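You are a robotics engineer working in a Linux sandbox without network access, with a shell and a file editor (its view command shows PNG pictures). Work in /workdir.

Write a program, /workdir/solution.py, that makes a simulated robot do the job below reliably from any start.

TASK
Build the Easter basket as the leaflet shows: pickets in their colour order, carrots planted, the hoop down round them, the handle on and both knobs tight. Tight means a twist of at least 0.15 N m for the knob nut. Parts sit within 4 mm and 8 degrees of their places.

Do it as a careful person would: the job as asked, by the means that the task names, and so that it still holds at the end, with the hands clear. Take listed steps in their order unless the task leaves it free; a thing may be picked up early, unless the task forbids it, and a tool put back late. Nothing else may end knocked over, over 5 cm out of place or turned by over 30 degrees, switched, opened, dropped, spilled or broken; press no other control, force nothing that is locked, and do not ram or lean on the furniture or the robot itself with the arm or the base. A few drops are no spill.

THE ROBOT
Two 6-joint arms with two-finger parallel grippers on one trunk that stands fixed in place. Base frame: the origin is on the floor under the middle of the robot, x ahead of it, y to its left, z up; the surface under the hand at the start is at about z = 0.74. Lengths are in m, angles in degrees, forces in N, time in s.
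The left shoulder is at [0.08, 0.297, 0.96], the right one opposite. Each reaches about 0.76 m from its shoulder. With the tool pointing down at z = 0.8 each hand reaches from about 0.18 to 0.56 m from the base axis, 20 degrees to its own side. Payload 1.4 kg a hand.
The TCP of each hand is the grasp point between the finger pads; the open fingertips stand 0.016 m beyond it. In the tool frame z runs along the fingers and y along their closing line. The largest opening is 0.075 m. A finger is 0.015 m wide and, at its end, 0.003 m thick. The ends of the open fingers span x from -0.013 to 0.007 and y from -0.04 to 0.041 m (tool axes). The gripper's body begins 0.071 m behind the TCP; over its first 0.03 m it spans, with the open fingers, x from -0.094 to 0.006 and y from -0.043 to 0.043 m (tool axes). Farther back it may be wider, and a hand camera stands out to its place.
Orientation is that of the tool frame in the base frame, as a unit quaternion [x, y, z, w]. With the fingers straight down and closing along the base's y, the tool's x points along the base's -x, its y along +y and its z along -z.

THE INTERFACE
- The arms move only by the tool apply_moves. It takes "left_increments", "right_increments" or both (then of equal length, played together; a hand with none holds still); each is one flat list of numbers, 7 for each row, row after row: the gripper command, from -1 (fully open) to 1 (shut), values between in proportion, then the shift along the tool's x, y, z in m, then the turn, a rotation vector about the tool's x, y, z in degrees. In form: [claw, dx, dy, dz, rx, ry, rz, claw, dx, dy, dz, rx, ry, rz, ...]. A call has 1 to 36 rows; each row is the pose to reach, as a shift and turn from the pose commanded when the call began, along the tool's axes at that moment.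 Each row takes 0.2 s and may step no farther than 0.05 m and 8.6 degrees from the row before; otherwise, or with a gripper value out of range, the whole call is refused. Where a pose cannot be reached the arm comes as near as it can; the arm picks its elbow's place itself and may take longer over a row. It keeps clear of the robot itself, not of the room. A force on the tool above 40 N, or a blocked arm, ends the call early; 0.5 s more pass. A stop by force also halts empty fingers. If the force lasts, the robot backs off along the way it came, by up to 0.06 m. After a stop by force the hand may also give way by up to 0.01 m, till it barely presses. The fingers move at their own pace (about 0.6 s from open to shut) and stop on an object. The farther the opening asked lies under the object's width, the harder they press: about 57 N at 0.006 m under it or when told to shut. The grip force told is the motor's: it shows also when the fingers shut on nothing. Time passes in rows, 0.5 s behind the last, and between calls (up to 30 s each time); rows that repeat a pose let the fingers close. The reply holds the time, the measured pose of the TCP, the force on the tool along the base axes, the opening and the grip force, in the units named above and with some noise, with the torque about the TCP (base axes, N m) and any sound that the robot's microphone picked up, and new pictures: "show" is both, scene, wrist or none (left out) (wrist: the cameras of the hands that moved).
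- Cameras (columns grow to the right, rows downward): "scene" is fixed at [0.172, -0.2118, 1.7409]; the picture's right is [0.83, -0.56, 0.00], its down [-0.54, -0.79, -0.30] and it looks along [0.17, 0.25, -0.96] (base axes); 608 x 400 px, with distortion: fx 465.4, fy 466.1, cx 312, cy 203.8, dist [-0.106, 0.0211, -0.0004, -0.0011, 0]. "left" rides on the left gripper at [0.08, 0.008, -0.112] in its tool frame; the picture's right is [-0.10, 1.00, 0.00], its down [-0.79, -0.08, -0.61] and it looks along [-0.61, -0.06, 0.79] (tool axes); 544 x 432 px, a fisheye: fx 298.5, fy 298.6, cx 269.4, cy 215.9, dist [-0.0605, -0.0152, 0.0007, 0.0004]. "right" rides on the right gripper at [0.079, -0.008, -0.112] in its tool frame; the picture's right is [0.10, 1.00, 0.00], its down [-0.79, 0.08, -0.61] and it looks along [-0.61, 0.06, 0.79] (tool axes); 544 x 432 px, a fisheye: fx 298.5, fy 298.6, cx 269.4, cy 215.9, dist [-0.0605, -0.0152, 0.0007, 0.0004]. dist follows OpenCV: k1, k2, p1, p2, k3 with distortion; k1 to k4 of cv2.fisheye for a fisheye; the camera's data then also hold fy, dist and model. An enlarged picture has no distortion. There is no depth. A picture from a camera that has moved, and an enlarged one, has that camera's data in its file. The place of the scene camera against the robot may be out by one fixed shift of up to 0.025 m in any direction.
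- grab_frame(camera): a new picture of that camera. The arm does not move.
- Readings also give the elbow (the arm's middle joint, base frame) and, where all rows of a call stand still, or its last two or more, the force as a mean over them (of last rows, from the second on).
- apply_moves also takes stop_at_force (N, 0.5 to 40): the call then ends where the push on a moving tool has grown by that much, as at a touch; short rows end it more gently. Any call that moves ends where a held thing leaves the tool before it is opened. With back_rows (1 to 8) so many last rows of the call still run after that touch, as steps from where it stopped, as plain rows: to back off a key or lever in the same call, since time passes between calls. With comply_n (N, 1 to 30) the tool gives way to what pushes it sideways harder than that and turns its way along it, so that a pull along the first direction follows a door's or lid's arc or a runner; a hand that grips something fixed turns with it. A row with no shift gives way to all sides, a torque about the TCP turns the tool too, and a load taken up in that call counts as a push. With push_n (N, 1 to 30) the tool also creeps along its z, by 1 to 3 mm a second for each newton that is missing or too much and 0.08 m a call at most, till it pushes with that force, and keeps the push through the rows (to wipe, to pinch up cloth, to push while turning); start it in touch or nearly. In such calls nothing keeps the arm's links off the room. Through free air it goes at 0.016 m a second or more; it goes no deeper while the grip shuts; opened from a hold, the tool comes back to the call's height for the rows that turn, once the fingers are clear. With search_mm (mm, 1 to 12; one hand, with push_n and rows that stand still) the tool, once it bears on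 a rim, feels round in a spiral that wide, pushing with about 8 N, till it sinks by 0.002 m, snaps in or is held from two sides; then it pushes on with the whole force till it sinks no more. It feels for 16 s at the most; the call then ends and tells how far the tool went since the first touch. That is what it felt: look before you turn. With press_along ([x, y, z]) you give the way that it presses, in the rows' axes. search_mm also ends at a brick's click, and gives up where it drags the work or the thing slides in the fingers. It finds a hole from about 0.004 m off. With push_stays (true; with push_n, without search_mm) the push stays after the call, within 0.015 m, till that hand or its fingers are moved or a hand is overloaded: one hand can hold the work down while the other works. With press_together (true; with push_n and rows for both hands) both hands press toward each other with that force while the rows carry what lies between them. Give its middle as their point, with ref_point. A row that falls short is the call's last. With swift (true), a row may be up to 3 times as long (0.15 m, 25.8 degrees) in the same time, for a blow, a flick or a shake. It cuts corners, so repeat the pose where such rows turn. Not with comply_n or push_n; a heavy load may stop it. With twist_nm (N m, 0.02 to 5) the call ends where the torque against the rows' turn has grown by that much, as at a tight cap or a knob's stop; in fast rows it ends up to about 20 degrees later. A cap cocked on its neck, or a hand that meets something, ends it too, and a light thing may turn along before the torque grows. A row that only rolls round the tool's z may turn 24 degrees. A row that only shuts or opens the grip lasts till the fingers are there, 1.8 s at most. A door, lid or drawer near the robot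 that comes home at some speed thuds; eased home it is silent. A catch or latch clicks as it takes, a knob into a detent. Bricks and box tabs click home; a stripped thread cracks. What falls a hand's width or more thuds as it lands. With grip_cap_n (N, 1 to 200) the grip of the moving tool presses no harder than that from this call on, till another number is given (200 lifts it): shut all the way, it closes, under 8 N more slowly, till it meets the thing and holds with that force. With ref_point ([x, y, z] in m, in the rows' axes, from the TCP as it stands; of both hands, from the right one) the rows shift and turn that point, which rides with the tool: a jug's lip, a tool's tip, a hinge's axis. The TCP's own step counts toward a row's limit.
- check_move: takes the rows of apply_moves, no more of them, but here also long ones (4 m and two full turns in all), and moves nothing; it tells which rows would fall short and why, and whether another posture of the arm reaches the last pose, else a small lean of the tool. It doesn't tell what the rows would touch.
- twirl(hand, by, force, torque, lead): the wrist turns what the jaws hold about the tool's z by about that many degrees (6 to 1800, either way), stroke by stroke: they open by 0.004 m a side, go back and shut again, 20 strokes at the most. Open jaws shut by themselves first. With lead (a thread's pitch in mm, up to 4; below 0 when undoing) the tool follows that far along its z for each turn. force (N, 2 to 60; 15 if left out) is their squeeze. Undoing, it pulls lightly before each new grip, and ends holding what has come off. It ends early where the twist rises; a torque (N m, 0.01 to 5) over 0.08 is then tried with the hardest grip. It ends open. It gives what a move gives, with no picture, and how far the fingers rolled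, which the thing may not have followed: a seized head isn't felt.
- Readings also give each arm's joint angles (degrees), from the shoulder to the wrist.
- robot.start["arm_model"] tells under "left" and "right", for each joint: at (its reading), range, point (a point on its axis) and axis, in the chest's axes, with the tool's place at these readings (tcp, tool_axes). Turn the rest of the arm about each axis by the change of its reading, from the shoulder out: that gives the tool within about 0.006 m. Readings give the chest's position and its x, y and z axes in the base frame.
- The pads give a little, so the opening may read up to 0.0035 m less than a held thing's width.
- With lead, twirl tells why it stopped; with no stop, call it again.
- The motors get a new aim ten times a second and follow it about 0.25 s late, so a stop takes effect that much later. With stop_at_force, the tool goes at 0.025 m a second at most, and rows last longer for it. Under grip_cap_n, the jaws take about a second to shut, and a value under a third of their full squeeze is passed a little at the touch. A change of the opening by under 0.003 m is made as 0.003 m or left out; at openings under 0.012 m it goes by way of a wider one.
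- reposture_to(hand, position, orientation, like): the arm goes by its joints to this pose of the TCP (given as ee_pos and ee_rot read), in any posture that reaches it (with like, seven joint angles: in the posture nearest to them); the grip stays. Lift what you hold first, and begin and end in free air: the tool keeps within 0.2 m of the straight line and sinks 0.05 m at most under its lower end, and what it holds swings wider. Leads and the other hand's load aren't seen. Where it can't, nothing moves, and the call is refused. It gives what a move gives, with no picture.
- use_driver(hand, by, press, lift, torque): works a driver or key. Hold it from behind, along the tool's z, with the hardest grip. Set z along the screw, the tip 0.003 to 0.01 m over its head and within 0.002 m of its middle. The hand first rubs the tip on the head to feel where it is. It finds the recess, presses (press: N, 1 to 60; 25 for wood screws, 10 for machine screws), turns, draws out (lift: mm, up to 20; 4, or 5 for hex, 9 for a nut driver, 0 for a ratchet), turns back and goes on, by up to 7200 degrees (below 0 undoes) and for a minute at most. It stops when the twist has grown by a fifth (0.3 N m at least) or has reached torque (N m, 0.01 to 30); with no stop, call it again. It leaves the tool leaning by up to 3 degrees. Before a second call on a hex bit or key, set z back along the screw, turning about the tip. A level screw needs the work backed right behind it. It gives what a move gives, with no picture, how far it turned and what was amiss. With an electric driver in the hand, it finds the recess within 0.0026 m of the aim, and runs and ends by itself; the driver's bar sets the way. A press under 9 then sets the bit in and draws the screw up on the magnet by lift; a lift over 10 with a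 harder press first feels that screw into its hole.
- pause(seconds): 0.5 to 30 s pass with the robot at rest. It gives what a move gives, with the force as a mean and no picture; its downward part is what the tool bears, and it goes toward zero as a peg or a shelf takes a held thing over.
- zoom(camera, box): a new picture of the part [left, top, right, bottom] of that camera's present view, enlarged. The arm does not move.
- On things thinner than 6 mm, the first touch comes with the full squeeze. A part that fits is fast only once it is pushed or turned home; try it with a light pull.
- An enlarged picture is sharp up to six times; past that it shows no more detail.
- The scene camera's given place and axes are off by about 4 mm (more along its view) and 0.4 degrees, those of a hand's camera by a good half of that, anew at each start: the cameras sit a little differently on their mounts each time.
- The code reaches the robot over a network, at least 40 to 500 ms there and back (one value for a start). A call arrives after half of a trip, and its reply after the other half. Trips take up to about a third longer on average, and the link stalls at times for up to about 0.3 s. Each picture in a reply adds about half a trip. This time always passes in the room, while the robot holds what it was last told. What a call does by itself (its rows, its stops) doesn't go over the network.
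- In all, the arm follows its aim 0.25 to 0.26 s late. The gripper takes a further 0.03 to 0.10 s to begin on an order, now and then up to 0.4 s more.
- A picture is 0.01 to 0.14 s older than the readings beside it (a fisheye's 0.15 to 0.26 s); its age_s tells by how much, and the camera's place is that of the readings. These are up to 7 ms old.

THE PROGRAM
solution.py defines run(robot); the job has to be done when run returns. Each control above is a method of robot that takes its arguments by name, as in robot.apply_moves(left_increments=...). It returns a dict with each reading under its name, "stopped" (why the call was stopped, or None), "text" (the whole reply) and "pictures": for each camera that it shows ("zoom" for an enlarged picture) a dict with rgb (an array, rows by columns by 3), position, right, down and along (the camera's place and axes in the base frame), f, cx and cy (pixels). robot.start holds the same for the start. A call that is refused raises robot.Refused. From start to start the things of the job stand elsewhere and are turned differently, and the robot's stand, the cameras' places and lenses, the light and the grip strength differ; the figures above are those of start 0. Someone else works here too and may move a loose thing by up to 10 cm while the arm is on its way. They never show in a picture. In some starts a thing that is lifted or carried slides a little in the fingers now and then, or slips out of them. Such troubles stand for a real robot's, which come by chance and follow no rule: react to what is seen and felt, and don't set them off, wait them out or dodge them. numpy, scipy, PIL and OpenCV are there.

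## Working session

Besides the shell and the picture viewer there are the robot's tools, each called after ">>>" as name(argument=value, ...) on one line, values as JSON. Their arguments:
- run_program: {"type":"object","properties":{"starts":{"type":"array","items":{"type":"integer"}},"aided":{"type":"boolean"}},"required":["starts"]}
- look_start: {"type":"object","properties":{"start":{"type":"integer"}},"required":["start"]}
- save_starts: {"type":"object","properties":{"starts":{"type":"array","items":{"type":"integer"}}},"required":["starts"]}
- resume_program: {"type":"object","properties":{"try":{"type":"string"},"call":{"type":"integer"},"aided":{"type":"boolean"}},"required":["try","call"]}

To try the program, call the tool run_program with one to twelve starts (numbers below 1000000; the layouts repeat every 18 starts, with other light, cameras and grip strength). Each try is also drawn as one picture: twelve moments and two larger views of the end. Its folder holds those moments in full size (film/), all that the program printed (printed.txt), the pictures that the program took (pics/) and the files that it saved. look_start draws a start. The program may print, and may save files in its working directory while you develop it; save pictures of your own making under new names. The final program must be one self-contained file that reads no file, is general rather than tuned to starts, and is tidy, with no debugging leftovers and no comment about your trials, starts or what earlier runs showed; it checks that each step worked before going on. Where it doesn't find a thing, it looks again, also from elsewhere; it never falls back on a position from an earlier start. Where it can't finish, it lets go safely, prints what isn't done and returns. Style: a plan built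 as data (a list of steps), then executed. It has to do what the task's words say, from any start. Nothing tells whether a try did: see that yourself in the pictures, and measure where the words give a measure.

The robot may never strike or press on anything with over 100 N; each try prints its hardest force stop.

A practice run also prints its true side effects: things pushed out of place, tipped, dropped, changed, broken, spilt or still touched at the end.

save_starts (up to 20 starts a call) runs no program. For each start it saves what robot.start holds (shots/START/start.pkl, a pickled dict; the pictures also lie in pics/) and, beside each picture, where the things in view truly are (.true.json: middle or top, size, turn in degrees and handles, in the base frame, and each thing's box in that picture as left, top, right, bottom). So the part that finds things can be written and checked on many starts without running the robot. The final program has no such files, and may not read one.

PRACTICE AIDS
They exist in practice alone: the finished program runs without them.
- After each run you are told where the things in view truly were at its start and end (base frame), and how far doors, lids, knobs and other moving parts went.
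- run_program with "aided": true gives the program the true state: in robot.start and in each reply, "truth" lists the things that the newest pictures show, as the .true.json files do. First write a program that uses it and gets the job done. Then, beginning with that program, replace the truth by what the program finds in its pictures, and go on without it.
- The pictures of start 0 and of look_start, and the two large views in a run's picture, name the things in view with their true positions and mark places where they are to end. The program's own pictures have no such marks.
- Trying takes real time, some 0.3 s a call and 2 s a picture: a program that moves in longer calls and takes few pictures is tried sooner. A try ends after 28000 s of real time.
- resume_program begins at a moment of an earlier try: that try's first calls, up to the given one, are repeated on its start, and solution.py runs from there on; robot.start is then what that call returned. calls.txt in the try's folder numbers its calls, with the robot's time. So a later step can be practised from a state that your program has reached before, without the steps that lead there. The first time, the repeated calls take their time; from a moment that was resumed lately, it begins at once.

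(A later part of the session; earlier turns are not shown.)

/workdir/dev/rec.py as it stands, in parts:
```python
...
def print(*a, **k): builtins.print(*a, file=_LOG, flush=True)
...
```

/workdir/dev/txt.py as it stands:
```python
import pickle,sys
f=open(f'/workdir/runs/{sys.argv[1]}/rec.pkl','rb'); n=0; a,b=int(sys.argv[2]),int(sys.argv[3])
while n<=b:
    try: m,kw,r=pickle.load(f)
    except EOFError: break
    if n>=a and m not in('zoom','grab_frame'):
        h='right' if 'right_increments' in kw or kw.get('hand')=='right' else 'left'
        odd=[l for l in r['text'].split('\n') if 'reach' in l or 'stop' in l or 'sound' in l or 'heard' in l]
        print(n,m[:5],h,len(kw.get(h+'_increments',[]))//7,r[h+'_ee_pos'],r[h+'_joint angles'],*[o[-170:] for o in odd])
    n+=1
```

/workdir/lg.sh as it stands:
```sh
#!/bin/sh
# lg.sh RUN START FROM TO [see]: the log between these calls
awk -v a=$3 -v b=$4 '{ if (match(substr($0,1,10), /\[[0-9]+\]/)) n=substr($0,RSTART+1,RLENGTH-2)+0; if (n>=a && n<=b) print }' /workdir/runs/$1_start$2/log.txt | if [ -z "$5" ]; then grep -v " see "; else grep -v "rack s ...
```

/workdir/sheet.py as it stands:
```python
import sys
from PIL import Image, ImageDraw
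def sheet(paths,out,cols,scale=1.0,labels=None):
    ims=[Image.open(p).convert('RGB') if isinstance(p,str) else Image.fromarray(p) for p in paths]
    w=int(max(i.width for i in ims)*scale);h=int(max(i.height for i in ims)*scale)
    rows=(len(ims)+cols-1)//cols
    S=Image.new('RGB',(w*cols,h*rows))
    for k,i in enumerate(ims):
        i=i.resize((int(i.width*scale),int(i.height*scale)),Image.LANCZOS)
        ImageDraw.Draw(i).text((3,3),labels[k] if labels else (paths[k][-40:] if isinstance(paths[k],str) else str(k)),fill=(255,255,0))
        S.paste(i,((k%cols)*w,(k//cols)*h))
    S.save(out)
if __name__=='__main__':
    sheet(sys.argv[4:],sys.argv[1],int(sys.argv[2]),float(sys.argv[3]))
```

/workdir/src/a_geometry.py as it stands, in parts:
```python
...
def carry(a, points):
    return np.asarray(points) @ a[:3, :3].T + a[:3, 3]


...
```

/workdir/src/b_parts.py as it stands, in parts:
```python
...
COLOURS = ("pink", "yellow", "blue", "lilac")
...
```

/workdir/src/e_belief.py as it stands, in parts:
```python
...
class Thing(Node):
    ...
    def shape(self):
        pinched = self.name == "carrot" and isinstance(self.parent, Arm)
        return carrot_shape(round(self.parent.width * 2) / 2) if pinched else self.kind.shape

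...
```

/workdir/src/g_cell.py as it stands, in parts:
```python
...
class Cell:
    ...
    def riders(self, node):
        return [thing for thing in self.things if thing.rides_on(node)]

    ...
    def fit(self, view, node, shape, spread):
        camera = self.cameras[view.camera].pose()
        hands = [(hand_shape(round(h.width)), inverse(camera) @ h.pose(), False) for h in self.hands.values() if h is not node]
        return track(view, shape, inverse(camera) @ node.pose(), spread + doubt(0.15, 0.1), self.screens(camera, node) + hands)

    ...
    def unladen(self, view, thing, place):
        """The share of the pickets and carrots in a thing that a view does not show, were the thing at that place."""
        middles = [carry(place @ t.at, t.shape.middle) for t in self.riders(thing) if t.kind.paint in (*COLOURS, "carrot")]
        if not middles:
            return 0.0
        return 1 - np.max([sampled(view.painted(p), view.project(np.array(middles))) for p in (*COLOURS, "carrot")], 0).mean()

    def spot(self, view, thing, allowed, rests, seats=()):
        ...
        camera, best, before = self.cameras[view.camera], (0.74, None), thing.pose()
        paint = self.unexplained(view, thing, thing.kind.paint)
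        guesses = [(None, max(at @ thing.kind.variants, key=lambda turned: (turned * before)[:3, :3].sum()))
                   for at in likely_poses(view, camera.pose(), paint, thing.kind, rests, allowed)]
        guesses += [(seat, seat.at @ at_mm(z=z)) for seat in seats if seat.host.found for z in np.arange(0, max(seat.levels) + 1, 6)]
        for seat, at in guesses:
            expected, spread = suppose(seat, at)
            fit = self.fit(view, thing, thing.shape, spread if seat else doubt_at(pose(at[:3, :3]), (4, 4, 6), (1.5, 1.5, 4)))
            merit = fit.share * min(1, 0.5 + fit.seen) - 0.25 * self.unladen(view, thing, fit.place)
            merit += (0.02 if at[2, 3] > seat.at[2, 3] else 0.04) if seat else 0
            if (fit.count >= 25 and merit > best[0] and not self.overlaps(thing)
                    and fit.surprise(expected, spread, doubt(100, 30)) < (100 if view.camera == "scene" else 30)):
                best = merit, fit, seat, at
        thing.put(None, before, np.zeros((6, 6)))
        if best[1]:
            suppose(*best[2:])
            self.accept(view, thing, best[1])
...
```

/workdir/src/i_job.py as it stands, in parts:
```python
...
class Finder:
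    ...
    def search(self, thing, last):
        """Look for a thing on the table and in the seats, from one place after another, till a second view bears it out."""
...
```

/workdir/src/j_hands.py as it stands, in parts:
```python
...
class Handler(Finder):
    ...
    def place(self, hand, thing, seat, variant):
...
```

>>> run_program(starts=[2024,2018,2019,2021,2029,2026])

```text
start 2024: the program ran to its end; ended at 1521 s after 872 calls; force stops 0; side effects: none; picture: runs/066_start2024/film.png
truly, at the start (base frame, m): basket base middle [0.491, 0.006, 0.816], turned 77.0 degrees; pink picket middle [0.516, 0.252, 0.791], turned -90.0 degrees; yellow picket middle [0.472, 0.2, 0.791], turned -90.0 degrees; blue picket middle [0.428, 0.252, 0.791], turned -90.0 degrees; lilac picket middle [0.56, 0.252, 0.791], turned -90.0 degrees; lilac picket middle [0.516, 0.2, 0.791], turned -90.0 degrees; blue picket middle [0.472, 0.252, 0.791], turned -90.0 degrees; yellow picket middle [0.428, 0.2, 0.791], turned -90.0 degrees; pink picket middle [0.56, 0.2, 0.791], turned -90.0 degrees; felt carrot middle [0.363, 0.224, 0.798], turned -90.0 degrees; felt carrot middle [0.363, 0.168, 0.798], turned -90.0 degrees; felt carrot middle [0.363, 0.112, 0.798], turned -90.0 degrees; basket hoop middle [0.448, -0.224, 0.747], turned 96.0 degrees; basket handle middle [0.36, -0.05, 0.757], turned -92.0 degrees; knob nut middle [0.285, 0.11, 0.752], turned 67.0 degrees; knob nut middle [0.304, -0.141, 0.752], turned -101.0 degrees
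truly, at the end (base frame, m): basket base middle [0.438, -0.189, 0.816], turned 84.0 degrees; pink picket middle [0.4, -0.138, 0.791], turned -96.0 degrees; yellow picket middle [0.479, -0.209, 0.791], turned 84.0 degrees; blue picket middle [0.394, -0.199, 0.791], turned -97.0 degrees; lilac picket middle [0.485, -0.148, 0.791], turned -96.0 degrees; lilac picket middle [0.39, -0.23, 0.791], turned -97.0 degrees; blue picket middle [0.482, -0.179, 0.791], turned -96.0 degrees; yellow picket middle [0.397, -0.168, 0.791], turned -96.0 degrees; pink picket middle [0.476, -0.24, 0.791], turned -96.0 degrees; felt carrot middle [0.442, -0.149, 0.798], turned 159.0 degrees; felt carrot middle [0.438, -0.189, 0.798], turned -50.0 degrees; felt carrot middle [0.434, -0.228, 0.798], turned 129.0 degrees; basket hoop middle [0.438, -0.19, 0.811], turned 84.0 degrees; basket handle middle [0.438, -0.189, 0.892], turned 84.0 degrees; knob nut middle [0.447, -0.111, 0.894], turned 58.0 degrees; knob nut middle [0.429, -0.266, 0.894], turned -137.0 degrees
fitted 15 calls 872 real 1416 busy 1244

start 2018: the program ran to its end; ended at 1652 s after 814 calls; force stops 0; side effects: none; picture: runs/066_start2018/film.png
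truly, at the start (base frame, m): basket base middle [0.41, -0.078, 0.816], turned 100.0 degrees; pink picket middle [0.504, 0.174, 0.791], turned -83.0 degrees; yellow picket middle [0.467, 0.117, 0.791], turned -83.0 degrees; blue picket middle [0.417, 0.163, 0.791], turned -83.0 degrees; lilac picket middle [0.548, 0.18, 0.791], turned -83.0 degrees; lilac picket middle [0.511, 0.123, 0.791], turned -83.0 degrees; blue picket middle [0.461, 0.169, 0.791], turned -83.0 degrees; yellow picket middle [0.423, 0.112, 0.791], turned -83.0 degrees; pink picket middle [0.554, 0.128, 0.791], turned -83.0 degrees; felt carrot middle [0.21, 0.152, 0.798], turned -86.0 degrees; felt carrot middle [0.214, 0.096, 0.798], turned -86.0 degrees; felt carrot middle [0.217, 0.04, 0.798], turned -86.0 degrees; basket hoop middle [0.447, -0.302, 0.747], turned -171.0 degrees; basket handle middle [0.216, -0.133, 0.757], turned 66.0 degrees; knob nut middle [0.537, -0.027, 0.752], turned 85.0 degrees; knob nut middle [0.241, -0.36, 0.752], turned 80.0 degrees
truly, at the end (base frame, m): basket base middle [0.364, -0.106, 0.816], turned 146.0 degrees; pink picket middle [0.303, -0.114, 0.791], turned -34.0 degrees; yellow picket middle [0.4, -0.081, 0.791], turned -34.0 degrees; blue picket middle [0.355, -0.149, 0.791], turned -34.0 degrees; lilac picket middle [0.38, -0.166, 0.791], turned -34.0 degrees; lilac picket middle [0.348, -0.047, 0.791], turned -34.0 degrees; blue picket middle [0.374, -0.064, 0.791], turned -34.0 degrees; yellow picket middle [0.329, -0.131, 0.791], turned -34.0 degrees; pink picket middle [0.427, -0.097, 0.791], turned -34.0 degrees; felt carrot middle [0.364, -0.107, 0.798], turned -123.0 degrees; felt carrot middle [0.331, -0.084, 0.798], turned -124.0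 degrees; felt carrot middle [0.398, -0.129, 0.798], turned -3.0 degrees; basket hoop middle [0.364, -0.107, 0.811], turned 146.0 degrees; basket handle middle [0.364, -0.107, 0.892], turned -34.0 degrees; knob nut middle [0.25, -0.3, 0.752], turned 148.0 degrees; knob nut middle [0.429, -0.15, 0.894], turned 129.0 degrees
fitted 14 calls 814 real 1558 busy 1358

start 2019: the program ran to its end; ended at 2117 s after 1116 calls; force stops 0; side effects: none; picture: runs/066_start2019/film.png
truly, at the start (base frame, m): basket base middle [0.428, -0.063, 0.816], turned -88.0 degrees; pink picket middle [0.467, 0.14, 0.791], turned -99.0 degrees; yellow picket middle [0.415, 0.095, 0.791], turned -99.0 degrees; blue picket middle [0.38, 0.153, 0.791], turned -99.0 degrees; lilac picket middle [0.51, 0.133, 0.791], turned -99.0 degrees; lilac picket middle [0.459, 0.089, 0.791], turned -99.0 degrees; blue picket middle [0.423, 0.147, 0.791], turned -99.0 degrees; yellow picket middle [0.372, 0.102, 0.791], turned -99.0 degrees; pink picket middle [0.502, 0.082, 0.791], turned -99.0 degrees; felt carrot middle [0.262, 0.07, 0.798], turned -95.0 degrees; felt carrot middle [0.258, 0.015, 0.798], turned -95.0 degrees; felt carrot middle [0.253, -0.041, 0.798], turned -95.0 degrees; basket hoop middle [0.461, -0.304, 0.747], turned 125.0 degrees; basket handle middle [0.208, 0.219, 0.757], turned -89.0 degrees; knob nut middle [0.529, -0.163, 0.752], turned -40.0 degrees; knob nut middle [0.226, -0.172, 0.752], turned 103.0 degrees
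truly, at the end (base frame, m): basket base middle [0.334, -0.094, 0.816], turned 6.0 degrees; pink picket middle [0.292, -0.14, 0.791], turned 6.0 degrees; yellow picket middle [0.345, -0.052, 0.791], turned -174.0 degrees; blue picket middle [0.354, -0.136, 0.791], turned 6.0 degrees; lilac picket middle [0.385, -0.129, 0.791], turned 6.0 degrees; lilac picket middle [0.284, -0.059, 0.791], turned 6.0 degrees; blue picket middle [0.314, -0.056, 0.791], turned -174.0 degrees; yellow picket middle [0.323, -0.136, 0.791], turned 6.0 degrees; pink picket middle [0.375, -0.046, 0.791], turned -174.0 degrees; felt carrot middle [0.334, -0.094, 0.798], turned 52.0 degrees; felt carrot middle [0.299, -0.103, 0.797], turned -52.0 degrees; felt carrot middle [0.379, -0.093, 0.798], turned 128.0 degrees; basket hoop middle [0.334, -0.094, 0.811], turned -174.0 degrees; basket handle middle [0.333, -0.094, 0.892], turned 6.0 degrees; knob nut middle [0.256, -0.103, 0.894], turned 43.0 degrees; knob nut middle [0.412, -0.086, 0.894], turned -13.0 degrees
fitted 15 calls 1116 real 1813 busy 1567

start 2021: the program ran to its end; ended at 1690 s after 934 calls; force stops 0; side effects: none; picture: runs/066_start2021/film.png
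truly, at the start (base frame, m): basket base middle [0.408, 0.045, 0.816], turned 169.0 degrees; pink picket middle [0.416, 0.228, 0.791], turned -91.0 degrees; yellow picket middle [0.371, 0.177, 0.791], turned -91.0 degrees; blue picket middle [0.328, 0.23, 0.791], turned -91.0 degrees; lilac picket middle [0.46, 0.228, 0.791], turned -91.0 degrees; lilac picket middle [0.415, 0.176, 0.791], turned -91.0 degrees; blue picket middle [0.372, 0.229, 0.791], turned -91.0 degrees; yellow picket middle [0.327, 0.178, 0.791], turned -91.0 degrees; pink picket middle [0.459, 0.176, 0.791], turned -91.0 degrees; felt carrot middle [0.256, 0.259, 0.798], turned -92.0 degrees; felt carrot middle [0.254, 0.203, 0.798], turned -92.0 degrees; felt carrot middle [0.253, 0.147, 0.798], turned -92.0 degrees; basket hoop middle [0.458, -0.19, 0.747], turned 99.0 degrees; basket handle middle [0.216, -0.117, 0.757], turned 104.0 degrees; knob nut middle [0.272, 0.023, 0.752], turned -2.0 degrees; knob nut middle [0.349, -0.157, 0.752], turned -155.0 degrees
truly, at the end (base frame, m): basket base middle [0.322, 0.044, 0.816], turned 46.0 degrees; pink picket middle [0.323, 0.108, 0.791], turned -134.0 degrees; yellow picket middle [0.341, 0.006, 0.791], turned -134.0 degrees; blue picket middle [0.28, 0.063, 0.791], turned -134.0 degrees; lilac picket middle [0.259, 0.041, 0.791], turned -134.0 degrees; lilac picket middle [0.384, 0.05, 0.791], turned -134.0 degrees; blue picket middle [0.362, 0.028, 0.791], turned -134.0 degrees; yellow picket middle [0.302, 0.085, 0.791], turned -134.0 degrees; pink picket middle [0.32, -0.017, 0.791], turned -134.0 degrees; felt carrot middle [0.322, 0.044, 0.798], turned 32.0 degrees; felt carrot middle [0.35, 0.074, 0.798], turned 77.0 degrees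; felt carrot middle [0.288, 0.015, 0.797], turned 35.0 degrees; basket hoop middle [0.321, 0.045, 0.811], turned -134.0 degrees; basket handle middle [0.321, 0.044, 0.892], turned 46.0 degrees; knob nut middle [0.376, 0.101, 0.894], turned -19.0 degrees; knob nut middle [0.268, -0.012, 0.894], turned -140.0 degrees
fitted 15 calls 934 real 1561 busy 1331

start 2029: the program ran to its end; ended at 1324 s after 796 calls; force stops 0; side effects: none; picture: runs/066_start2029/film.png
truly, at the start (base frame, m): basket base middle [0.513, 0.085, 0.816], turned 90.0 degrees; pink picket middle [0.422, 0.348, 0.791], turned -80.0 degrees; yellow picket middle [0.388, 0.289, 0.791], turned -80.0 degrees; blue picket middle [0.336, 0.333, 0.791], turned -80.0 degrees; lilac picket middle [0.466, 0.355, 0.791], turned -80.0 degrees; lilac picket middle [0.431, 0.296, 0.791], turned -80.0 degrees; blue picket middle [0.379, 0.34, 0.791], turned -80.0 degrees; yellow picket middle [0.345, 0.281, 0.791], turned -80.0 degrees; pink picket middle [0.475, 0.304, 0.791], turned -80.0 degrees; felt carrot middle [0.266, 0.338, 0.798], turned -102.0 degrees; felt carrot middle [0.255, 0.283, 0.798], turned -102.0 degrees; felt carrot middle [0.243, 0.228, 0.798], turned -102.0 degrees; basket hoop middle [0.302, -0.022, 0.747], turned 81.0 degrees; basket handle middle [0.191, -0.047, 0.757], turned -83.0 degrees; knob nut middle [0.376, 0.152, 0.752], turned 85.0 degrees; knob nut middle [0.417, -0.166, 0.752], turned -143.0 degrees
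truly, at the end (base frame, m): basket base middle [0.377, -0.018, 0.816], turned 112.0 degrees; pink picket middle [0.433, -0.045, 0.792], turned 112.0 degrees; yellow picket middle [0.421, -0.017, 0.791], turned -68.0 degrees; blue picket middle [0.41, 0.012, 0.792], turned -68.0 degrees; lilac picket middle [0.356, -0.077, 0.791], turned 112.0 degrees; lilac picket middle [0.4, 0.041, 0.791], turned -67.0 degrees; blue picket middle [0.343, -0.049, 0.791], turned -67.0 degrees; yellow picket middle [0.332, -0.02, 0.791], turned -68.0 degrees; pink picket middle [0.32, 0.008, 0.791], turned -68.0 degrees; felt carrot middle [0.393, -0.055, 0.798], turned 22.0 degrees; felt carrot middle [0.362, 0.019, 0.798], turned 157.0 degrees; felt carrot middle [0.377, -0.018, 0.798], turned -158.0 degrees; basket hoop middle [0.377, -0.017, 0.811], turned 112.0 degrees; basket handle middle [0.377, -0.017, 0.892], turned -68.0 degrees; knob nut middle [0.348, 0.054, 0.894], turned 60.0 degrees; knob nut middle [0.407, -0.09, 0.894], turned -79.0 degrees
fitted 15 calls 796 real 1264 busy 1110

start 2026: the program ran to its end; ended at 609 s after 299 calls; force stops 0; side effects: basket picket on the floor; picture: runs/066_start2026/film.png
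truly, at the start (base frame, m): basket base middle [0.545, 0.052, 0.816], turned -57.0 degrees; pink picket middle [0.604, 0.276, 0.791], turned -105.0 degrees; yellow picket middle [0.548, 0.237, 0.791], turned -105.0 degrees; blue picket middle [0.519, 0.298, 0.791], turned -105.0 degrees; lilac picket middle [0.647, 0.264, 0.791], turned -105.0 degrees; lilac picket middle [0.591, 0.225, 0.791], turned -105.0 degrees; blue picket middle [0.562, 0.287, 0.791], turned -105.0 degrees; yellow picket middle [0.506, 0.248, 0.791], turned -105.0 degrees; pink picket middle [0.633, 0.214, 0.791], turned -105.0 degrees; felt carrot middle [0.359, 0.303, 0.798], turned -83.0 degrees; felt carrot middle [0.366, 0.247, 0.798], turned -83.0 degrees; felt carrot middle [0.372, 0.192, 0.798], turned -83.0 degrees; basket hoop middle [0.575, -0.202, 0.747], turned 50.0 degrees; basket handle middle [0.389, -0.004, 0.757], turned 73.0 degrees; knob nut middle [0.307, -0.196, 0.752], turned 85.0 degrees; knob nut middle [0.411, -0.13, 0.752], turned -145.0 degrees
truly, at the end (base frame, m): basket base middle [0.58, 0.167, 0.816], turned 24.0 degrees; yellow picket middle [0.297, 0.43, 0.762], turned -113.0 degrees; blue picket middle [0.614, 0.132, 0.791], turned 24.0 degrees; lilac picket middle [0.456, 0.465, 0.746], turned 120.0 degrees; lilac picket middle [0.641, 0.145, 0.791], turned 24.0 degrees; blue picket middle [0.416, 0.487, 0.742], turned -158.0 degrees; yellow picket middle [0.585, 0.119, 0.791], turned -156.0 degrees; pink picket middle [0.477, 0.311, 0.742], turned 85.0 degrees; felt carrot middle [0.359, 0.303, 0.798], turned -72.0 degrees; felt carrot middle [0.37, 0.248, 0.798], turned -82.0 degrees; felt carrot middle [0.376, 0.192, 0.798], turned -84.0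 degrees; basket hoop middle [0.575, -0.202, 0.747], turned 50.0 degrees; basket handle middle [0.375, -0.005, 0.757], turned 79.0 degrees; knob nut middle [0.307, -0.196, 0.752], turned 85.0 degrees; knob nut middle [0.411, -0.13, 0.752], turned -145.0 degrees; picket holder middle [0.286, 0.426, 0.75], turned 157.0 degrees
fitted 3 calls 299 real 589 busy 490
```

```bash
cd /workdir; ./tr.sh 066 | cut -c1-900
```

```text
066_start2018: l:lila b1+ l:blue b1+ l:yell+ l:pink+ nw nw r:carr b1+ r:carr nw+ r:base >stop l:carr nw+ nw l:pink nw b1+ l:yell nw+ l:blue nw b1+ l:lila nw+ nw nw N5 r:hoop+ SWING r:hand+ r:knob Tr+ r:knob !!585(the base is not where it was.) LOC !!620(the base is nowhere to be seen.) LOC !!651(the base is nowhere to be seen.) LOC !!682(the base is nowhere to be seen.) LOC !!713(the base is nowhere to be seen.) LOC !!744(the base is nowhere to be seen.) LOC !!775(the base is nowhere to be seen.) LOC !!806(the base is nowhere to be seen.) >stop | calls 814
066_start2019: l:lila b3+ l:blue+ l:yell b1+ l:pink+ r:carr b1+ r:carr nw !!187(the carrot stops short of its seat.) nw b10 !!223(the carrot stops short of its seat.) nw b2 !!239(the carrot is not where it was.) LOC N-8+ l:carr nw+ nw r:base >stop l:lila+ l:blue nw+ l:yell nw+ l:pink nw+ nw nw N6 N6 N4 N5 r:hoop b1+ SWING l:hand*+ r:knob Tr+ r:knob Tr+ !!895(the base is not where it was.) LOC !!930(the base is nowhere to be seen.) LOC !!961(the base is nowhere to be seen.) LOC !!992(the base is nowhere to be seen.) LOC !!1023(the base is nowhere to be seen.) LOC !!1054(the base is nowhere to be seen.) LOC !!1085(the base is nowhere to be seen.) LOC !!1116(the base is nowhere to be seen.) | calls 1116
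066_start2021: l:lila+ l:blue+ l:yell+ l:pink+ nw r:carr+ l:carr+ nw nw l:carr nw+ nw l:pink nw b1+ l:yell nw+ l:blue nw+ l:lila nw+ nw nw N7 r:hoop+ nw l:base >stop l:hand+ r:knob Tr+ l:knob Tl+ !!711(the base is not where it was.) LOC !!748(the base is nowhere to be seen.) LOC !!779(the base is nowhere to be seen.) LOC !!810(the base is nowhere to be seen.) LOC !!841(the base is nowhere to be seen.) LOC !!872(the base is nowhere to be seen.) LOC !!903(the base is nowhere to be seen.) LOC !!934(the base is nowhere to be seen.) | calls 934
066_start2024: r:base >stop l:lila b1+ l:blue+ l:yell+ l:pink+ nw l:carr+ l:carr+ nw l:carr nw !!216(the carrot is not where it was.) LOC N-6 !!237(the carrot does not sit right.) N-7 !!252(the carrot does not sit right.) N-5+ nw l:pink* >stop l:pink+ l:yell nw+ l:blue nw+ l:lila* >stop b1 l:lila nw b1+ N6 r:hoop+ r:base >stop r:hand b1+ r:knob Tr+ r:knob >stop r:knob b2 Tr+ | calls 872
066_start2026: l:base >stop l:lila* b2+ l:blue+ l:yell+ l:pink* >stop l:pink !!147(the left arm stopped: it fell short.) !!147(the left arm stopped: it fell short.) !!147(the left arm stopped: it fell short.) >stop !!156(the picket rack is not where it was.) LOC !!193(the picket rack is nowhere to be seen.) LOC !!226(the picket rack is nowhere to be seen.) LOC !!259(the picket rack is nowhere to be seen.) LOC !!292(the picket rack is nowhere to be seen.) >stop | calls 299
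066_start2029: l:base >stop l:pink+ l:yell+ l:blue+ l:lila b3+ l:carr+ l:carr b2+ r:carr+ l:lila+ l:blue b2+ l:yell+ l:pink b1+ nw nw N5 l:hoop b1+ SWING SWING l:base >stop r:hand+ r:knob Tr+ l:knob Tl+ | calls 796
```

```bash
cd /workdir; ./lg.sh 066 2021 704 716 see | cut -c1-100 | head -70
```

```text
[704] t1242 l glide z163.5 err [-1.4 1.1 -1.3 -0.2 0.1 0.] F [2.4 -1.1 0.1] w 41.4 0.0
[705] t1244 l grip 0 F [2.9 -0.6 -0.5] w 25.5 56.8
[706] t1245 l sweep 6 err [-1.2 -1.5 -1.3 -0.3 0.7 -2.7] F [-3.2 0.9 8.5] w 25.8 57.3
 stroke 165 h 0.1 base [374.8 28.3] 83.9
[708] t1247 l grip 41 F [0.8 0.1 -0.3] w 40.6 0.1
[709] t1249 l glide z196.4 err [0.4 1.2 -1.8 -0. 0. -0.1] F [0.2 0.2 -1.4] w 40.6 0.1
FITTED ('knob nut', array([-0. , 0. , 0.1, 0.2, 0.]))
== INSPECT
[710] t1254 r travel [0.316 -0.058 0.991] err [0.4 -1.9 1.6 0.2 -0.1 -0.2] F [0.5 1.5 -0.5] w 75.0 0
 [711] see r base share 0.63/0.63 n 58 moved [-17.2 2. -1.1 0.5 0.2 5.]
 [711] see r base share 0.62/0.62 n 63 moved [-21.8 6.8 -0.5 0.1 0.1 1.9]
 [711] see r hoop share 0.20/0.26 n 156 moved [16.9 -10.2 3.4 -0.2 -0.9 2.1]
 [711] see r hoop share 0.35/0.51 n 117 moved [3.1 -10.8 1.1 -1.4 -9.6 3.8]
 [711] see r handle share 0.17/0.29 n 188 moved [3.8 -13.1 -0.8 -0.1 -0.2 -2.3]
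 [711] see r handle share 0.18/0.30 n 180 moved [-0.6 -11.7 -1.7 8.6 -1.3 -1.6]
 [711] see r knob nut share 1.00/1.00 n 60 moved [-0.8 2.6 -1. 0. 0.1 1.4]
 [711] see r knob nut share 0.35/0.36 n 63 moved [8.7 56. 0.6 -0. -0.4 -19.5]
 [711] see r knob nut share 0.36/0.37 n 63 moved [6.2 57.1 2.5 2.4 -5.6 -18.8]
 [711] see r pink picket share 0.02/0.02 n 49 moved [-4.2 -4.5 0.3 0. 0.4 6.7]
 [711] see r pink picket share 0.56/0.56 n 118 moved [20.7 15.2 2.7 0.7 -3.7 -27.9]
 [711] see r yellow picket share 0.56/0.58 n 90 moved [15.5 28.6 2.4 0.3 -0.6 -21.7]
 [711] see r yellow picket share 0.38/0.41 n 104 moved [11. 9.4 -1.9 -15.4 -3. -10.6]
 [711] see r blue picket share 0.24/0.30 n 47 moved [-2.5 -27.4 2. -0.1 1.3 14.7]
 [711] see r blue picket share 0.42/0.48 n 57 moved [-8.6 -45.3 16.5 -18.8 -0.7 25.1]
 [711] see r lilac picket share 0.22/0.22 n 30 moved [-3.9 -22.5 1.3 -0.1 0.7 9.3]
 [711] see r carrot share 0.73/0.84 n 42 moved [-5.4 -56.7 3.5 -17. 17.9 -39.8]
 [711] see r carrot share 0.95/0.96 n 42 moved [-4. -57.3 0.4 -9.6 8.2 -40.2]
 [711] see r carrot share 0.79/0.79 n 35 moved [0.2 -0.6 0. 7.2 2.4 -0.]
 [711] see r carrot share 0.80/0.80 n 34 moved [0.3 -0.4 0.1 6.9 2.7 0.9]
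 [711] see r carrot share 0.88/0.88 n 23 moved [3.2 -18.7 -4. 13.2 4.3 -9.3]
Trying again: the base is not where it was.
== LOCATE base [0.324 0.039 0.817]
[712] t1256 l glide z205.7 err [-0.9 0.3 -3. -0.1 0.1 0.] F [0.3 -0.4 -0.6] w 40.6 0.1
[713] t1256 l glide z213.4 err [-0.2 -0. -1.3 0. -0. 0.] F [-1.2 0.5 -2.6] w 40.6 0.0
[716] t1260 l travel [0.25 0.45 1.] err [0.1 -1.8 0.6 -0.4 -0.2 0.3] F [1.8 0.1 0.8] w 40.6 0.0
```

```bash
cd /workdir; awk '/== TIGHTEN/{n++} n==2' runs/066_start2021/log.txt | grep -E "sweep|stroke|see . base|grip 0" | sed 's/  */ /g; s/\[ /[/g; s/ \]/]/g' | sed -n '1,200p' | grep -v "rack" | awk '{print}' | cut -c1-135 | grep -B28 -m1 "\[711\]"
```

```text
[666] t1191 l sweep 6 err [-0.1 -0.9 -1.6 0.3 -0.4 -0.1] F [3.3 -0.9 10.1] M [0.13 0.28 0.08] w 25.5 57.9
[667] t1193 l sweep 5 err [-0.2 -0.7 -2. 0.1 -0.6 0.] F [3.3 -2.7 10.4] M [0.15 0.32 0.06] w 25.5 56.8
 stroke 165 h 1.2 base [379.3 31.7] 82.0
[672] t1199 l sweep 12 err [-1.6 2.1 -0.3 -0.3 -0. -0.] F [2.6 -1.1 0.2] M [-0.04 0.03 -0.03] w 41.4 0.1
[675] t1201 l grip 0 F [-3.6 1.8 -0.3] M [-0.13 -0.14 -0.03] w 25.8 57.2
[676] t1203 l sweep 6 err [0.3 0.1 -1.2 -0.1 0.1 -0.1] F [-4.9 1.5 7.6] M [-0.23 -0.39 0.04] w 25.8 56.9
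[677] t1205 l sweep 6 err [0.3 -0. -1.3 0. 0.3 -0.2] F [-3.6 2.7 9.2] M [-0.1 -0.17 0.07] w 25.8 57.2
[678] t1206 l sweep 6 err [0.2 -0.2 -1.3 0.3 0.1 -0.3] F [-2.9 1.9 9.4] M [0.09 -0.15 0.02] w 25.8 57.0
[679] t1208 l sweep 6 err [0.3 -0.4 -1.4 0.4 -0. -0.2] F [2.8 -2. 10.3] M [0.18 0.01 0.06] w 25.8 56.6
[680] t1210 l sweep 6 err [-0. -0.6 -1.6 0.4 -0.2 -0.4] F [3. -1.6 9.7] M [0.09 0.08 0.05] w 25.8 57.0
[681] t1212 l sweep 6 err [-0. -0.6 -1.7 0.3 -0.5 -0.5] F [2.7 -1.7 10.2] M [0.03 -0.09 0.02] w 25.8 56.8
[682] t1214 l sweep 6 err [-0.4 -0.6 -1.6 -0.1 -0.7 -0.3] F [3.5 -1.5 9.] M [0.19 0.36 0.04] w 25.8 57.0
 stroke 165 h 0.8 base [378.7 32.8] 82.4
[687] t1220 l sweep 12 err [-0.6 1.2 -0.4 -0.3 -0.1 -0.1] F [1.9 -0.5 -0.1] M [-0.05 -0.01 -0.04] w 40.9 0.0
[689] t1221 l grip 0 F [1.7 -1.7 -0.2] M [-0.02 0.04 -0.03] w 25.5 57.1
[690] t1223 l sweep 6 err [1.1 0.6 -1.1 -0. -0. -0.3] F [-3.5 2.5 8.9] M [-0.16 -0.06 0.04] w 25.5 57.1
[691] t1225 l sweep 6 err [1.1 0.4 -1.1 0.1 -0. -0.6] F [-1.8 1.9 9.6] M [0.2 0.06 0.05] w 25.5 57.2
[692] t1227 l sweep 6 err [1. -0.4 -1.5 0.3 -0. -0.6] F [-2.9 3. 8.6] M [-0.01 -0.16 0.09] w 25.5 57.2
[693] t1228 l sweep 6 err [0.8 -0.7 -1.7 0.3 -0.5 -0.7] F [3.1 -1. 9.5] M [-0.01 0.13 0.08] w 25.5 57.6
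[694] t1230 l sweep 6 err [0.8 -0.8 -1.7 0.2 -0.4 -1.7] F [2.3 -0.6 8.2] M [-0.09 0. 0.17] w 25.5 56.6
[695] t1232 l sweep 5 err [-1.5 -4.7 -1.7 0.5 -1.1 -0.4] F [0.4 -1.8 8.9] M [0.08 -0.41 0.06] w 25.5 57.2
[696] t1234 l sweep 6 err [-4.8 -5.2 -1.6 0.5 -1.6 -1.5] F [0. -3.5 9.] M [-0.08 -0.23 0.21] w 25.5 57.0
[697] t1235 l sweep 3 err [-4.5 -4.4 -1.4 0.4 -1.4 -1.7] F [-0.7 -2.9 9.4] M [-0.17 -0.22 0.21] w 25.5 56.6
 stroke 165 h 0.3 base [378.6 32.8] 82.4
[702] t1241 l sweep 12 err [1.1 0.1 -0.7 0.1 -0. 0.2] F [2.1 -1.3 0.2] M [-0.01 -0.02 -0.03] w 41.4 0.2
[705] t1244 l grip 0 F [2.9 -0.6 -0.5] M [-0.05 0.1 -0.01] w 25.5 56.8
[706] t1245 l sweep 6 err [-1.2 -1.5 -1.3 -0.3 0.7 -2.7] F [-3.2 0.9 8.5] M [-0.09 -0.1 0.4] w 25.8 57.3
 stroke 165 h 0.1 base [374.8 28.3] 83.9
 [711] see r base share 0.63/0.63 n 58 moved [-17.2 2. -1.1 0.5 0.2 5.]
```

```bash
cd /workdir; cat > dev/tw.py <<'E'
import re,sys,glob
for d in sorted(sum((glob.glob(f'/workdir/runs/{a}*') for a in sys.argv[1:]),[])):
    cur=None; out=[]
    for l in open(d+'/log.txt'):
        if l.startswith('== TIGHTEN'): cur=[]; out.append((l.split()[2][0]+l.split()[4],cur))
        elif l.startswith(('== LOWER','== TAKE','== LOCATE')): cur=None
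        elif cur is not None:
            m=re.search(r'sweep \d+ err \[(.*?)\] F \[(.*?)\] M \[(.*?)\] w (\S+)',l)
            if m and float(m[4])<30: e=[float(x) for x in m[1].split()]; cur.append('%.0f%s'%(100*float(m[3].split()[2]),'!'*(max(map(abs,e[:2]))>3))); F=m[2].split()[2]
            m=re.search(r'stroke \d+ h (\S+) base .*\] (\S+)',l)
            if m: cur.append('|%s|'%m[2])
    for t,c in out: print(d[-4:],t,'F',F,' '.join(c[-13:]))
E
python3 dev/tw.py 049 060 066
```

```text
1024 r10 F 8.1 |-125.2| 3 6 2 6 2 6 |-124.9| 3 6 12 34 |-124.3|
1024 r30 F 8.1 8 8 6 |-140.3| 11 4 3! 8! 7! |-141.2| 21 36 |-139.5|
1030 r5 F 9.4 9 6 8 7 |91.3| 8 5 9 7 22 23 38 |93.2|
1030 r5 F 9.4 6 |76.8| 6 9 7 4 8 |75.4| 19 26! 26! 45! |74.9|
1031 r10 F 9.1 6 8 2 |82.4| 6 7 8 6 10 |81.2| 22 40 |82.1|
1035 r20 F 6.9 -2 3 6 1 5 6 |132.2| 2 6 7 23 47 |133.3|
1035 r5 F 6.9 8! 6! 3! 7! |121.5| 1 8 5 6 12 28 44 |122.1|
1039 l20 F 8.4 |-95.4| 1 6 8 5 7 5 |-95.6| 5 5 8 33 |-96.2|
1039 l5 F 8.4 4 6 5 9 9 |-92.1| 7 7 6 5 13 34 |-91.3|
1043 r5 F 7.2 8 9 6 5 |91.9| 10 6 2 5 14 27! 33! |91.8|
1043 l5 F 7.2 6 5 5 6 |79.5| 3 3 5 4 19 31 33! |81.2|
2018 r5 F 9.4 |-179.8| 8 4 9 7 13 23! 29! 20! 31! |-179.7| 33 |-177.8|
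2019 r5 F 8.3 5 8 3 4 4 |-135.4| 8 3 9 20 32 33 |-135.4|
2019 r5 F 8.3 2 |-146.7| 5 9 4 10 9 16! 25! 30! |-146.6| 35 |-144.3|
2021 r5 F 8.5 6 5 9 4 |89.7| 5 3 5 1 11 29 43 |89.6|
2021 l5 F 8.5 4 |82.4| 4 5 9 8 17 6! 21! 21! |82.4| 40 |83.9|
2024 r5 F 7.5 4 9 7 6 6 |90.3| 6 7 8 10 19 37 |90.4|
2024 r5 F 7.5 4 5 10 7 3 |90.7| 2 6 5 8 13 33 |91.1|
2029 r5 F 8. 8 9 6 0 |-59.6| 9 6 6 7 11 22 38 |-59.6|
2029 l5 F 8. 5 7 |-62.9| 7 4 6 10 17 30 28 22 39 |-63.0|
```

```bash
cd /workdir; for s in 2021:712:748 2018:586:620; do IFS=: read a b c <<<$s; ./lg.sh 066 $a $b $c see | grep " base" | cut -c1-90 | awk '{print $1,$3,$6,$8}' | tr '\n' ';'; echo; done; python3 sheet.py v/a.png 2 0.8 runs/066_start2021/ov/717.jpg runs/066_start2018/ov/585.jpg 2>&1 | tail -1; ls runs/066_start2021/ov | tail -70 | head -12 | tr '\n' ' '
```

```text
[718] s 0.46/0.48 172;[718] s 0.46/0.50 132;[718] s 0.25/0.26 85;[718] s 0.20/0.22 80;[722] l 0.71/0.78 89;[722] l 0.50/0.58 142;[722] l 0.91/0.91 140;[722] l 0.26/0.28 82;[728] l 0.17/0.18 144;[728] l 0.11/0.12 79;[730] l 0.94/0.94 175;[730] l 0.94/0.94 170;[730] l 0.50/0.61 201;[730] l 0.42/0.45 192;[735] r 0.90/0.90 210;[735] r 0.89/0.89 210;[735] r 0.25/0.27 188;[735] r 0.29/0.31 198;[737] r 0.19/0.21 141;[737] r 0.11/0.11 185;[737] r 0.04/0.04 182;[737] r 0.07/0.07 181;[739] r 0.05/0.05 181;[739] r 0.07/0.08 139;[739] r 0.06/0.06 193;[741] r 0.41/0.45 104;[741] r 0.15/0.16 132;[741] r 0.43/0.49 110;[741] r 0.34/0.39 124;[743] r 0.27/0.34 192;[743] r 0.11/0.12 178;[743] r 0.24/0.36 46;[743] r 0.40/0.54 232;[745] r 0.93/0.93 246;[745] r 0.55/0.57 171;[745] r 0.95/0.95 246;[745] r 0.34/0.37 190;[747] r 0.92/0.92 198;[747] r 0.92/0.92 199;[747] r 0.26/0.26 218;[747] r 0.28/0.30 122;Trying the nowhere be;== base 0.817] ;
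[588] r 0.15/0.15 229;[588] r 0.18/0.20 223;[588] r 0.38/0.40 132;[590] s 0.97/0.97 156;[590] s 0.97/0.97 156;[598] r 0.11/0.11 236;[600] r 0.10/0.11 177;[600] r 0.04/0.05 259;[600] r 0.13/0.14 272;[600] r 0.09/0.10 246;[602] r 0.16/0.17 251;[604] r 0.20/0.21 264;[607] l 0.11/0.12 241;[607] l 0.23/0.25 186;[607] l 0.40/0.43 160;[607] l 0.95/0.95 253;[609] l 0.28/0.35 217;[609] l 0.17/0.19 219;[609] l 0.37/0.45 181;[609] l 0.33/0.42 234;[611] l 0.22/0.23 155;[611] l 0.31/0.35 183;[611] l 0.44/0.53 166;[611] l 0.27/0.31 149;[615] l 0.15/0.16 174;[617] l 0.59/0.64 161;[617] l 0.42/0.49 157;[617] l 0.46/0.46 156;[617] l 0.50/0.53 172;Trying the nowhere be;== base 0.817] ;
FileNotFoundError: [Errno 2] No such file or directory: 'runs/066_start2021/ov/717.jpg'
790.jpg 792.jpg 794.jpg 797.jpg 799.jpg 801.jpg 803.jpg 805.jpg 807.jpg 809.jpg 811.jpg 813.jpg 
```

```bash
cd /workdir; python3 - <<'E'
import sys; sys.path.insert(0,'dev'); from ed import sub
sub('g','''        """The share of the pickets and carrots in a thing that a view does not show, were the thing at that place."""
        middles = [carry(place @ t.at, t.shape.middle) for t in self.riders(thing) if t.kind.paint in (*COLOURS, "carrot")]
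        if not middles:
            return 0.0
''','''        """The share of the parts in a rack that a view does not show, were the rack at that place."""
        middles = [carry(place @ t.at, t.shape.middle) for t in self.riders(thing)]
        if not (middles and thing.name.endswith("rack")):
            return 0.0
''')
sub('g','''            merit = fit.share * min(1, 0.5 + fit.seen) - 0.25''','''            merit = fit.share * min(1, 0.5 + fit.seen + 0.02 * len(self.riders(thing))) - 0.25''')
E
for s in 2018 2019 2021 2024 2029; do echo $s; grep -E "worst|NUDGE carrot|FITTED \('carrot" runs/066_start$s/log.txt | sed 's/  */ /g; s/np.float64//g; s/array//' | cut -c1-110 | sed 's/worst \[[^]]*\]//' | tr '\n' ';'; echo; done
```

```text
2018
  carrots [] ;FITTED ('carrot', ([ 0. , -0. , -0. , 0.7, 0. ]));FITTED ('carrot', ([-0.1, -0. , -0. , 1.6, -0. ]));  carrots [(3.2), (2.5)] ;  carrots [(3.2), (0.5)] ;FITTED ('carrot', ([-0. , -0. , -0.1, 0.4, 0. ]));  carrots [(3.3), (0.9), (0.5)] ;  carrots [(2.7), (0.9), (2.1)] [ 0.7 0.8 -5.8 0.7 4.8 -0.2 0.7 -5.5];  carrots [(3.2), (1.1), (2.4)] [ 1.5 1.7 -5.9 1.8 5. -0.3 1.8 -5.6];  carrots [(2.9), (0.5), (2.2)] ;  carrots [(3.9), (0.2), (3.1)] ;
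2019
  carrots [] ;FITTED ('carrot', ([ 0. , 0. , 0.1, 0.9, -0. ]));== NUDGE carrot -7.7;FITTED ('carrot', ([-0. , -0. , 0. , 1.2, -0. ]));  carrots [(2.9), (1.7)] ;FITTED ('carrot', ([-0.1, -0. , 0.1, 1.6, 0. ]));  carrots [(1.0), (2.2), (1.8)] ;  carrots [(3.3), (0.3), (3.4)] ;  carrots [(2.1), (2.3), (1.7)] [ 5.1 -4.8 6. -4.7 3.9 4.5 0.1 0.7];  carrots [(2.5), (2.5), (1.8)] [ 5.8 -4.7 5.8 -4.8 4. 5.1 0.9 1.6];  carrots [(2.6), (1.4), (2.1)] ;  carrots [(2.5), (1.3), (2.6)] ;
2021
  carrots [] ;FITTED ('carrot', ([-0.1, -0. , 0.1, 1.1, -0. ]));FITTED ('carrot', ([-0. , 0.1, 0. , 1.2, 0. ]));  carrots [(1.1), (1.2)] ;FITTED ('carrot', ([-0.1, 0. , 0. , 1.2, -0. ]));  carrots [(1.7), (1.3), (1.7)] ;  carrots [(2.0), (1.4), (2.1)] [-4.9 5.5 -3.5 0.3 0.3 -0.1 0.2 -0. ];  carrots [(2.7), (1.8), (2.6)] [-4.4 7.4 -2. 1.7 1.5 0.2 0.6 0.1];  carrots [(1.0), (1.8), (1.0)] ;  carrots [(2.3), (1.7), (2.3)] ;  carrots [(2.5), (1.3), (1.8)] ;
2024
  carrots [] ;FITTED ('carrot', ([-0. , -0. , -0.1, 0.4, 0. ]));FITTED ('carrot', ([ 0.1, -0. , -0.1, 2. , -0. ]));  carrots [(1.7), (2.0)] ;== NUDGE carrot -6.0;== NUDGE carrot -7.2;== NUDGE carrot -4.9;FITTED ('carrot', ([-0. , -0. , 0. , 0.9, -0. ]));  carrots [(1.8), (2.2), (1.6)] ;  carrots [(2.7), (1.6), (2.0)] [ 0.4 5.6 -0. 0.7 -4.1 0.5 0.2 -2.6];  carrots [(3.1), (1.7), (2.0)] [ 0.4 5.8 0. 0.7 -3.8 0.8 0.6 -2.4];  carrots [(2.2), (2.0), (2.5)] ;  carrots [(2.5), (2.5), (2.6)] ;  carrots [(2.1), (1.8), (2.6)] ;  carrots [(0.9), (0.1), (1.2)] ;
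2029
  carrots [] ;FITTED ('carrot', ([-0. , 0.1, -0. , 1. , 0. ]));FITTED ('carrot', ([0.1, 0. , 0. , 0.9, 0. ]));  carrots [(2.1), (1.8)] ;FITTED ('carrot', ([-0.1, 0.1, -0.1, 1.7, -0. ]));  carrots [(3.3), (1.6), (2.2)] ;  carrots [(2.9), (1.1), (3.0)] [0.8 0.2 0.8 0.4 0.9 0.8 0.7 4.7];  carrots [(3.3), (1.3), (3.4)] [1.1 0.9 0.8 0.6 1.1 0.8 1. 4.9];  carrots [(3.2), (0.7), (1.6)] ;  carrots [(2.8), (0.6), (2.0)] ;  carrots [(2.0), (0.6), (2.1)] ;  carrots [(2.4), (0.2), (1.9)] ;
```

```bash
cd /workdir; ./lg.sh 066 2026 128 157 | cut -c1-150; python3 dev/txt.py 066_start2026 146 151 | cut -c1-330
```

```text
[128] t254 l glide z96.6 err [-0.9 -0.4 -0.6 0.1 0.4 0.1] F [-0.4 0.2 -1.4] w 24.0 51.9
[131] t256 l glide z72.9 err [0.2 -0.3 1.4 -0.1 0.6 0.] F [0.6 -0.2 1.2] w 24.0 52.1
[132] t258 l glide z65.2 err [0.6 -0.4 3.4 0.1 0.4 0.1] F [-0.7 -0.3 2.4] w 24.0 51.4
 miss [-0.3 -0.2 0.3 0.4 -0.1]
[134] t260 l grip 39 F [-1.9 -0.3 -0.8] w 39.0 0.1
[135] t263 l glide z112.6 err [2.7 -0.6 1.5 -0.1 -0.4 -0.2] F [3.4 -0.4 -1.2] w 39.0 0.0
== TAKE left pink picket tilt 10 [0.508 0.241 0.746]
[137] t268 r travel [0.25 -0.45 1.] err [-0.3 1.1 -0.9 -0.4 -0. -0.4] F [2. -0.6 -0.4] w 75.0 0.1
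[138] t273 l travel [0.502 0.236 0.866] err [-0.2 0.7 0.3 -0.1 0.2 0.2] F [-2.9 0.7 -1.4] w 19.0 0.2
[140] t275 l glide z106.7 err [-1. 0.8 -3.4 -0.4 -0. -0.] F [-5. 0.5 -0.1] w 19.0 0.1
[142] t277 l glide z89.0 err [-1.2 -0.1 -0.1 -0.1 0.2 0.] F [-0.1 -0.3 0.4] w 19.0 0.1
[144] t278 l grip 0 F [-0.1 0. 1.3] w 4.2 52.2
[145] t281 l glide z115.1 err [-9. 0.9 -10.2 -2.3 0.4 0.4] F [0. -0.5 -4.9] w 4.2 52.1
[146] t283 l glide z125.3 err [-9.8 1.1 -8.6 -2.5 0.5 0.5] F [-0.4 -0.2 -4.6] w 4.2 51.5
== LOWER left pink picket base [0.448 0.065 0.747]
Trying again: the left arm stopped: it fell short.
CHECKPOINT 150 fitted 3 real 265
== LOWER left pink picket base [0.448 0.065 0.747]
Trying again: the left arm stopped: it fell short.
CHECKPOINT 152 fitted 3 real 268
== LOWER left pink picket base [0.448 0.065 0.747]
Trying again: the left arm stopped: it fell short.
CHECKPOINT 154 fitted 3 real 272
== LOWER left pink picket picket rack [0.507 0.243 0.746]
[155] t312 l travel [0.507 0.241 0.857] err [-8.3 -35.9 20.4 2.4 6.5 7.] F [-4.4 -4.3 5.2] w 6.4 52.2
Trying again: the picket rack is not where it was.
== LOCATE picket rack [0.578 0.25 0.749]
[157] t316 l glide z209.8 err [-4.8 0.9 -8.6 -1.8 0.5 0.2] F [-5.7 -0.2 -3.8] w 4.2 52.1
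146 apply left 8 [0.4915, 0.2487, 0.8552] [4.6, 41.1, 0.0, 76.1, 61.8, 99.1, 78.6]
148 apply left 36 [0.448, 0.1691, 0.9913] [20.9, 34.6, 0.0, 55.9, 82.1, 87.8, -31.1]
149 apply left 19 [0.4518, 0.1, 0.9293] [32.0, 39.4, 0.0, 62.8, 72.9, 90.0, -60.3]
150 repos left 0 [0.4466, 0.1037, 0.9345] [32.1, 39.0, 0.0, 62.5, 74.9, 90.1, -60.6]
151 apply left 7 [0.4507, 0.0992, 0.9292] [32.4, 39.7, 0.0, 62.5, 73.3, 90.6, -59.8]
```

```bash
cd /workdir; ls runs/066_start2026/ov | sed -n '55,75p' | tr '\n' ' '; ./lg.sh 066 2026 118 156 see | grep " see " | grep -E "rack|pink" | cut -c1-90; grep -E "^   \[1(3|4)[0-9]\] see.*rack" runs/066_start2026/log.txt | sed 's/  */ /g' | cut -c1-100; python3 sheet.py v/a.png 3 0.7 runs/066_start2026/ov/{136,141,143,147,156}.jpg
```

```text
165.jpg 167.jpg 169.jpg 171.jpg 173.jpg 175.jpg 177.jpg 180.jpg 182.jpg 184.jpg 186.jpg 188.jpg 190.jpg 192.jpg 196.jpg 198.jpg 200.jpg 202.jpg 204.jpg 206.jpg 208.jpg  [118] see l pink picket share 0.98/0.98 n 96 moved [1.1 -0.3 0.5 -0.3 -0.2 0.1]
 [120] see l pink picket share 0.98/0.98 n 87 moved [0.3 0.7 -1.7 0. -0.1 0.3]
 [124] see l pink picket share 0.91/0.91 n 91 moved [0.2 -3.1 4.5 -2.7 0. -0.6]
 [126] see l pink picket share 0.99/0.99 n 92 moved [-0.1 5.2 4.9 3.7 -0.1 -0.1]
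 [129] see r pink picket share 0.94/0.94 n 35 moved [0. 2.7 2.3 3.6 -0.2 -0.4]
 [130] see l pink picket share 0.96/0.96 n 70 moved [0.4 -0.1 0.5 -0. -0. 0.1]
 [136] see l pink picket share 0.99/0.99 n 118 moved [-0.7 0.3 0.2 -2.3 0.2 0.1]
 [139] see l pink picket share 0.99/0.99 n 57 moved [0. 0. 0.1 -0.2 -0. 0.5]
 [141] see l pink picket share 0.98/0.98 n 60 moved [-0.1 -0.2 0. -0.4 0. 0.1]
 [143] see l pink picket share 0.98/0.98 n 60 moved [-0.1 -0.2 -0. -0.2 0. -0.1]
 [147] see l pink picket share 1.00/1.00 n 61 moved [7.4 -0.2 0.5 -0.1 -4.5 -0.1]
 [156] see l pink picket share 0.01/0.01 n 84 moved [-0.9 -1.3 0. 2.2 -1.3 -0.4]
 [156] see l pink picket share 0.00/0.00 n 62 moved [0. 0. -0. -0. 0. 0.]
 [156] see l pink picket share 0.31/0.49 n 64 moved [-1.7 -1.4 0.2 0.3 -0.9 0.7]
 [156] see l pink picket share 0.98/0.98 n 64 moved [-12. -8.3 5.4 -6.9 5. -4.8]
 [130] see l picket rack share 1.00/1.00 n 53 moved [ 0.8 -0.6 0.5 -0.1 -0. -0.1]
 [136] see l picket rack share 0.92/0.92 n 110 moved [ 0.1 0.1 0.6 0. 0.2 -0. ]
 [139] see l picket rack share 1.00/1.00 n 147 moved [-0.9 0.2 0.2 -0.1 -0. 0. ]
 [139] see l carrot rack share 0.99/0.99 n 77 moved [ 0.4 0.4 -0.7 0.1 -0.1 0. ]
 [141] see l picket rack share 1.00/1.00 n 34 moved [-0.4 0.9 0.5 0.1 0.1 0. ]
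 [143] see l picket rack share 1.00/1.00 n 27 moved [-0. 0. -0.1 -0. 0.1 -0. ]
 [147] see l picket rack share 0.00/0.00 n 39 moved [-0. -0. -0. -0. 0. 0.]
 [147] see l picket rack share 0.40/0.86 n 57 moved [-0.2 17.8 -2.6 -0.5 0.1 -1.8]
```

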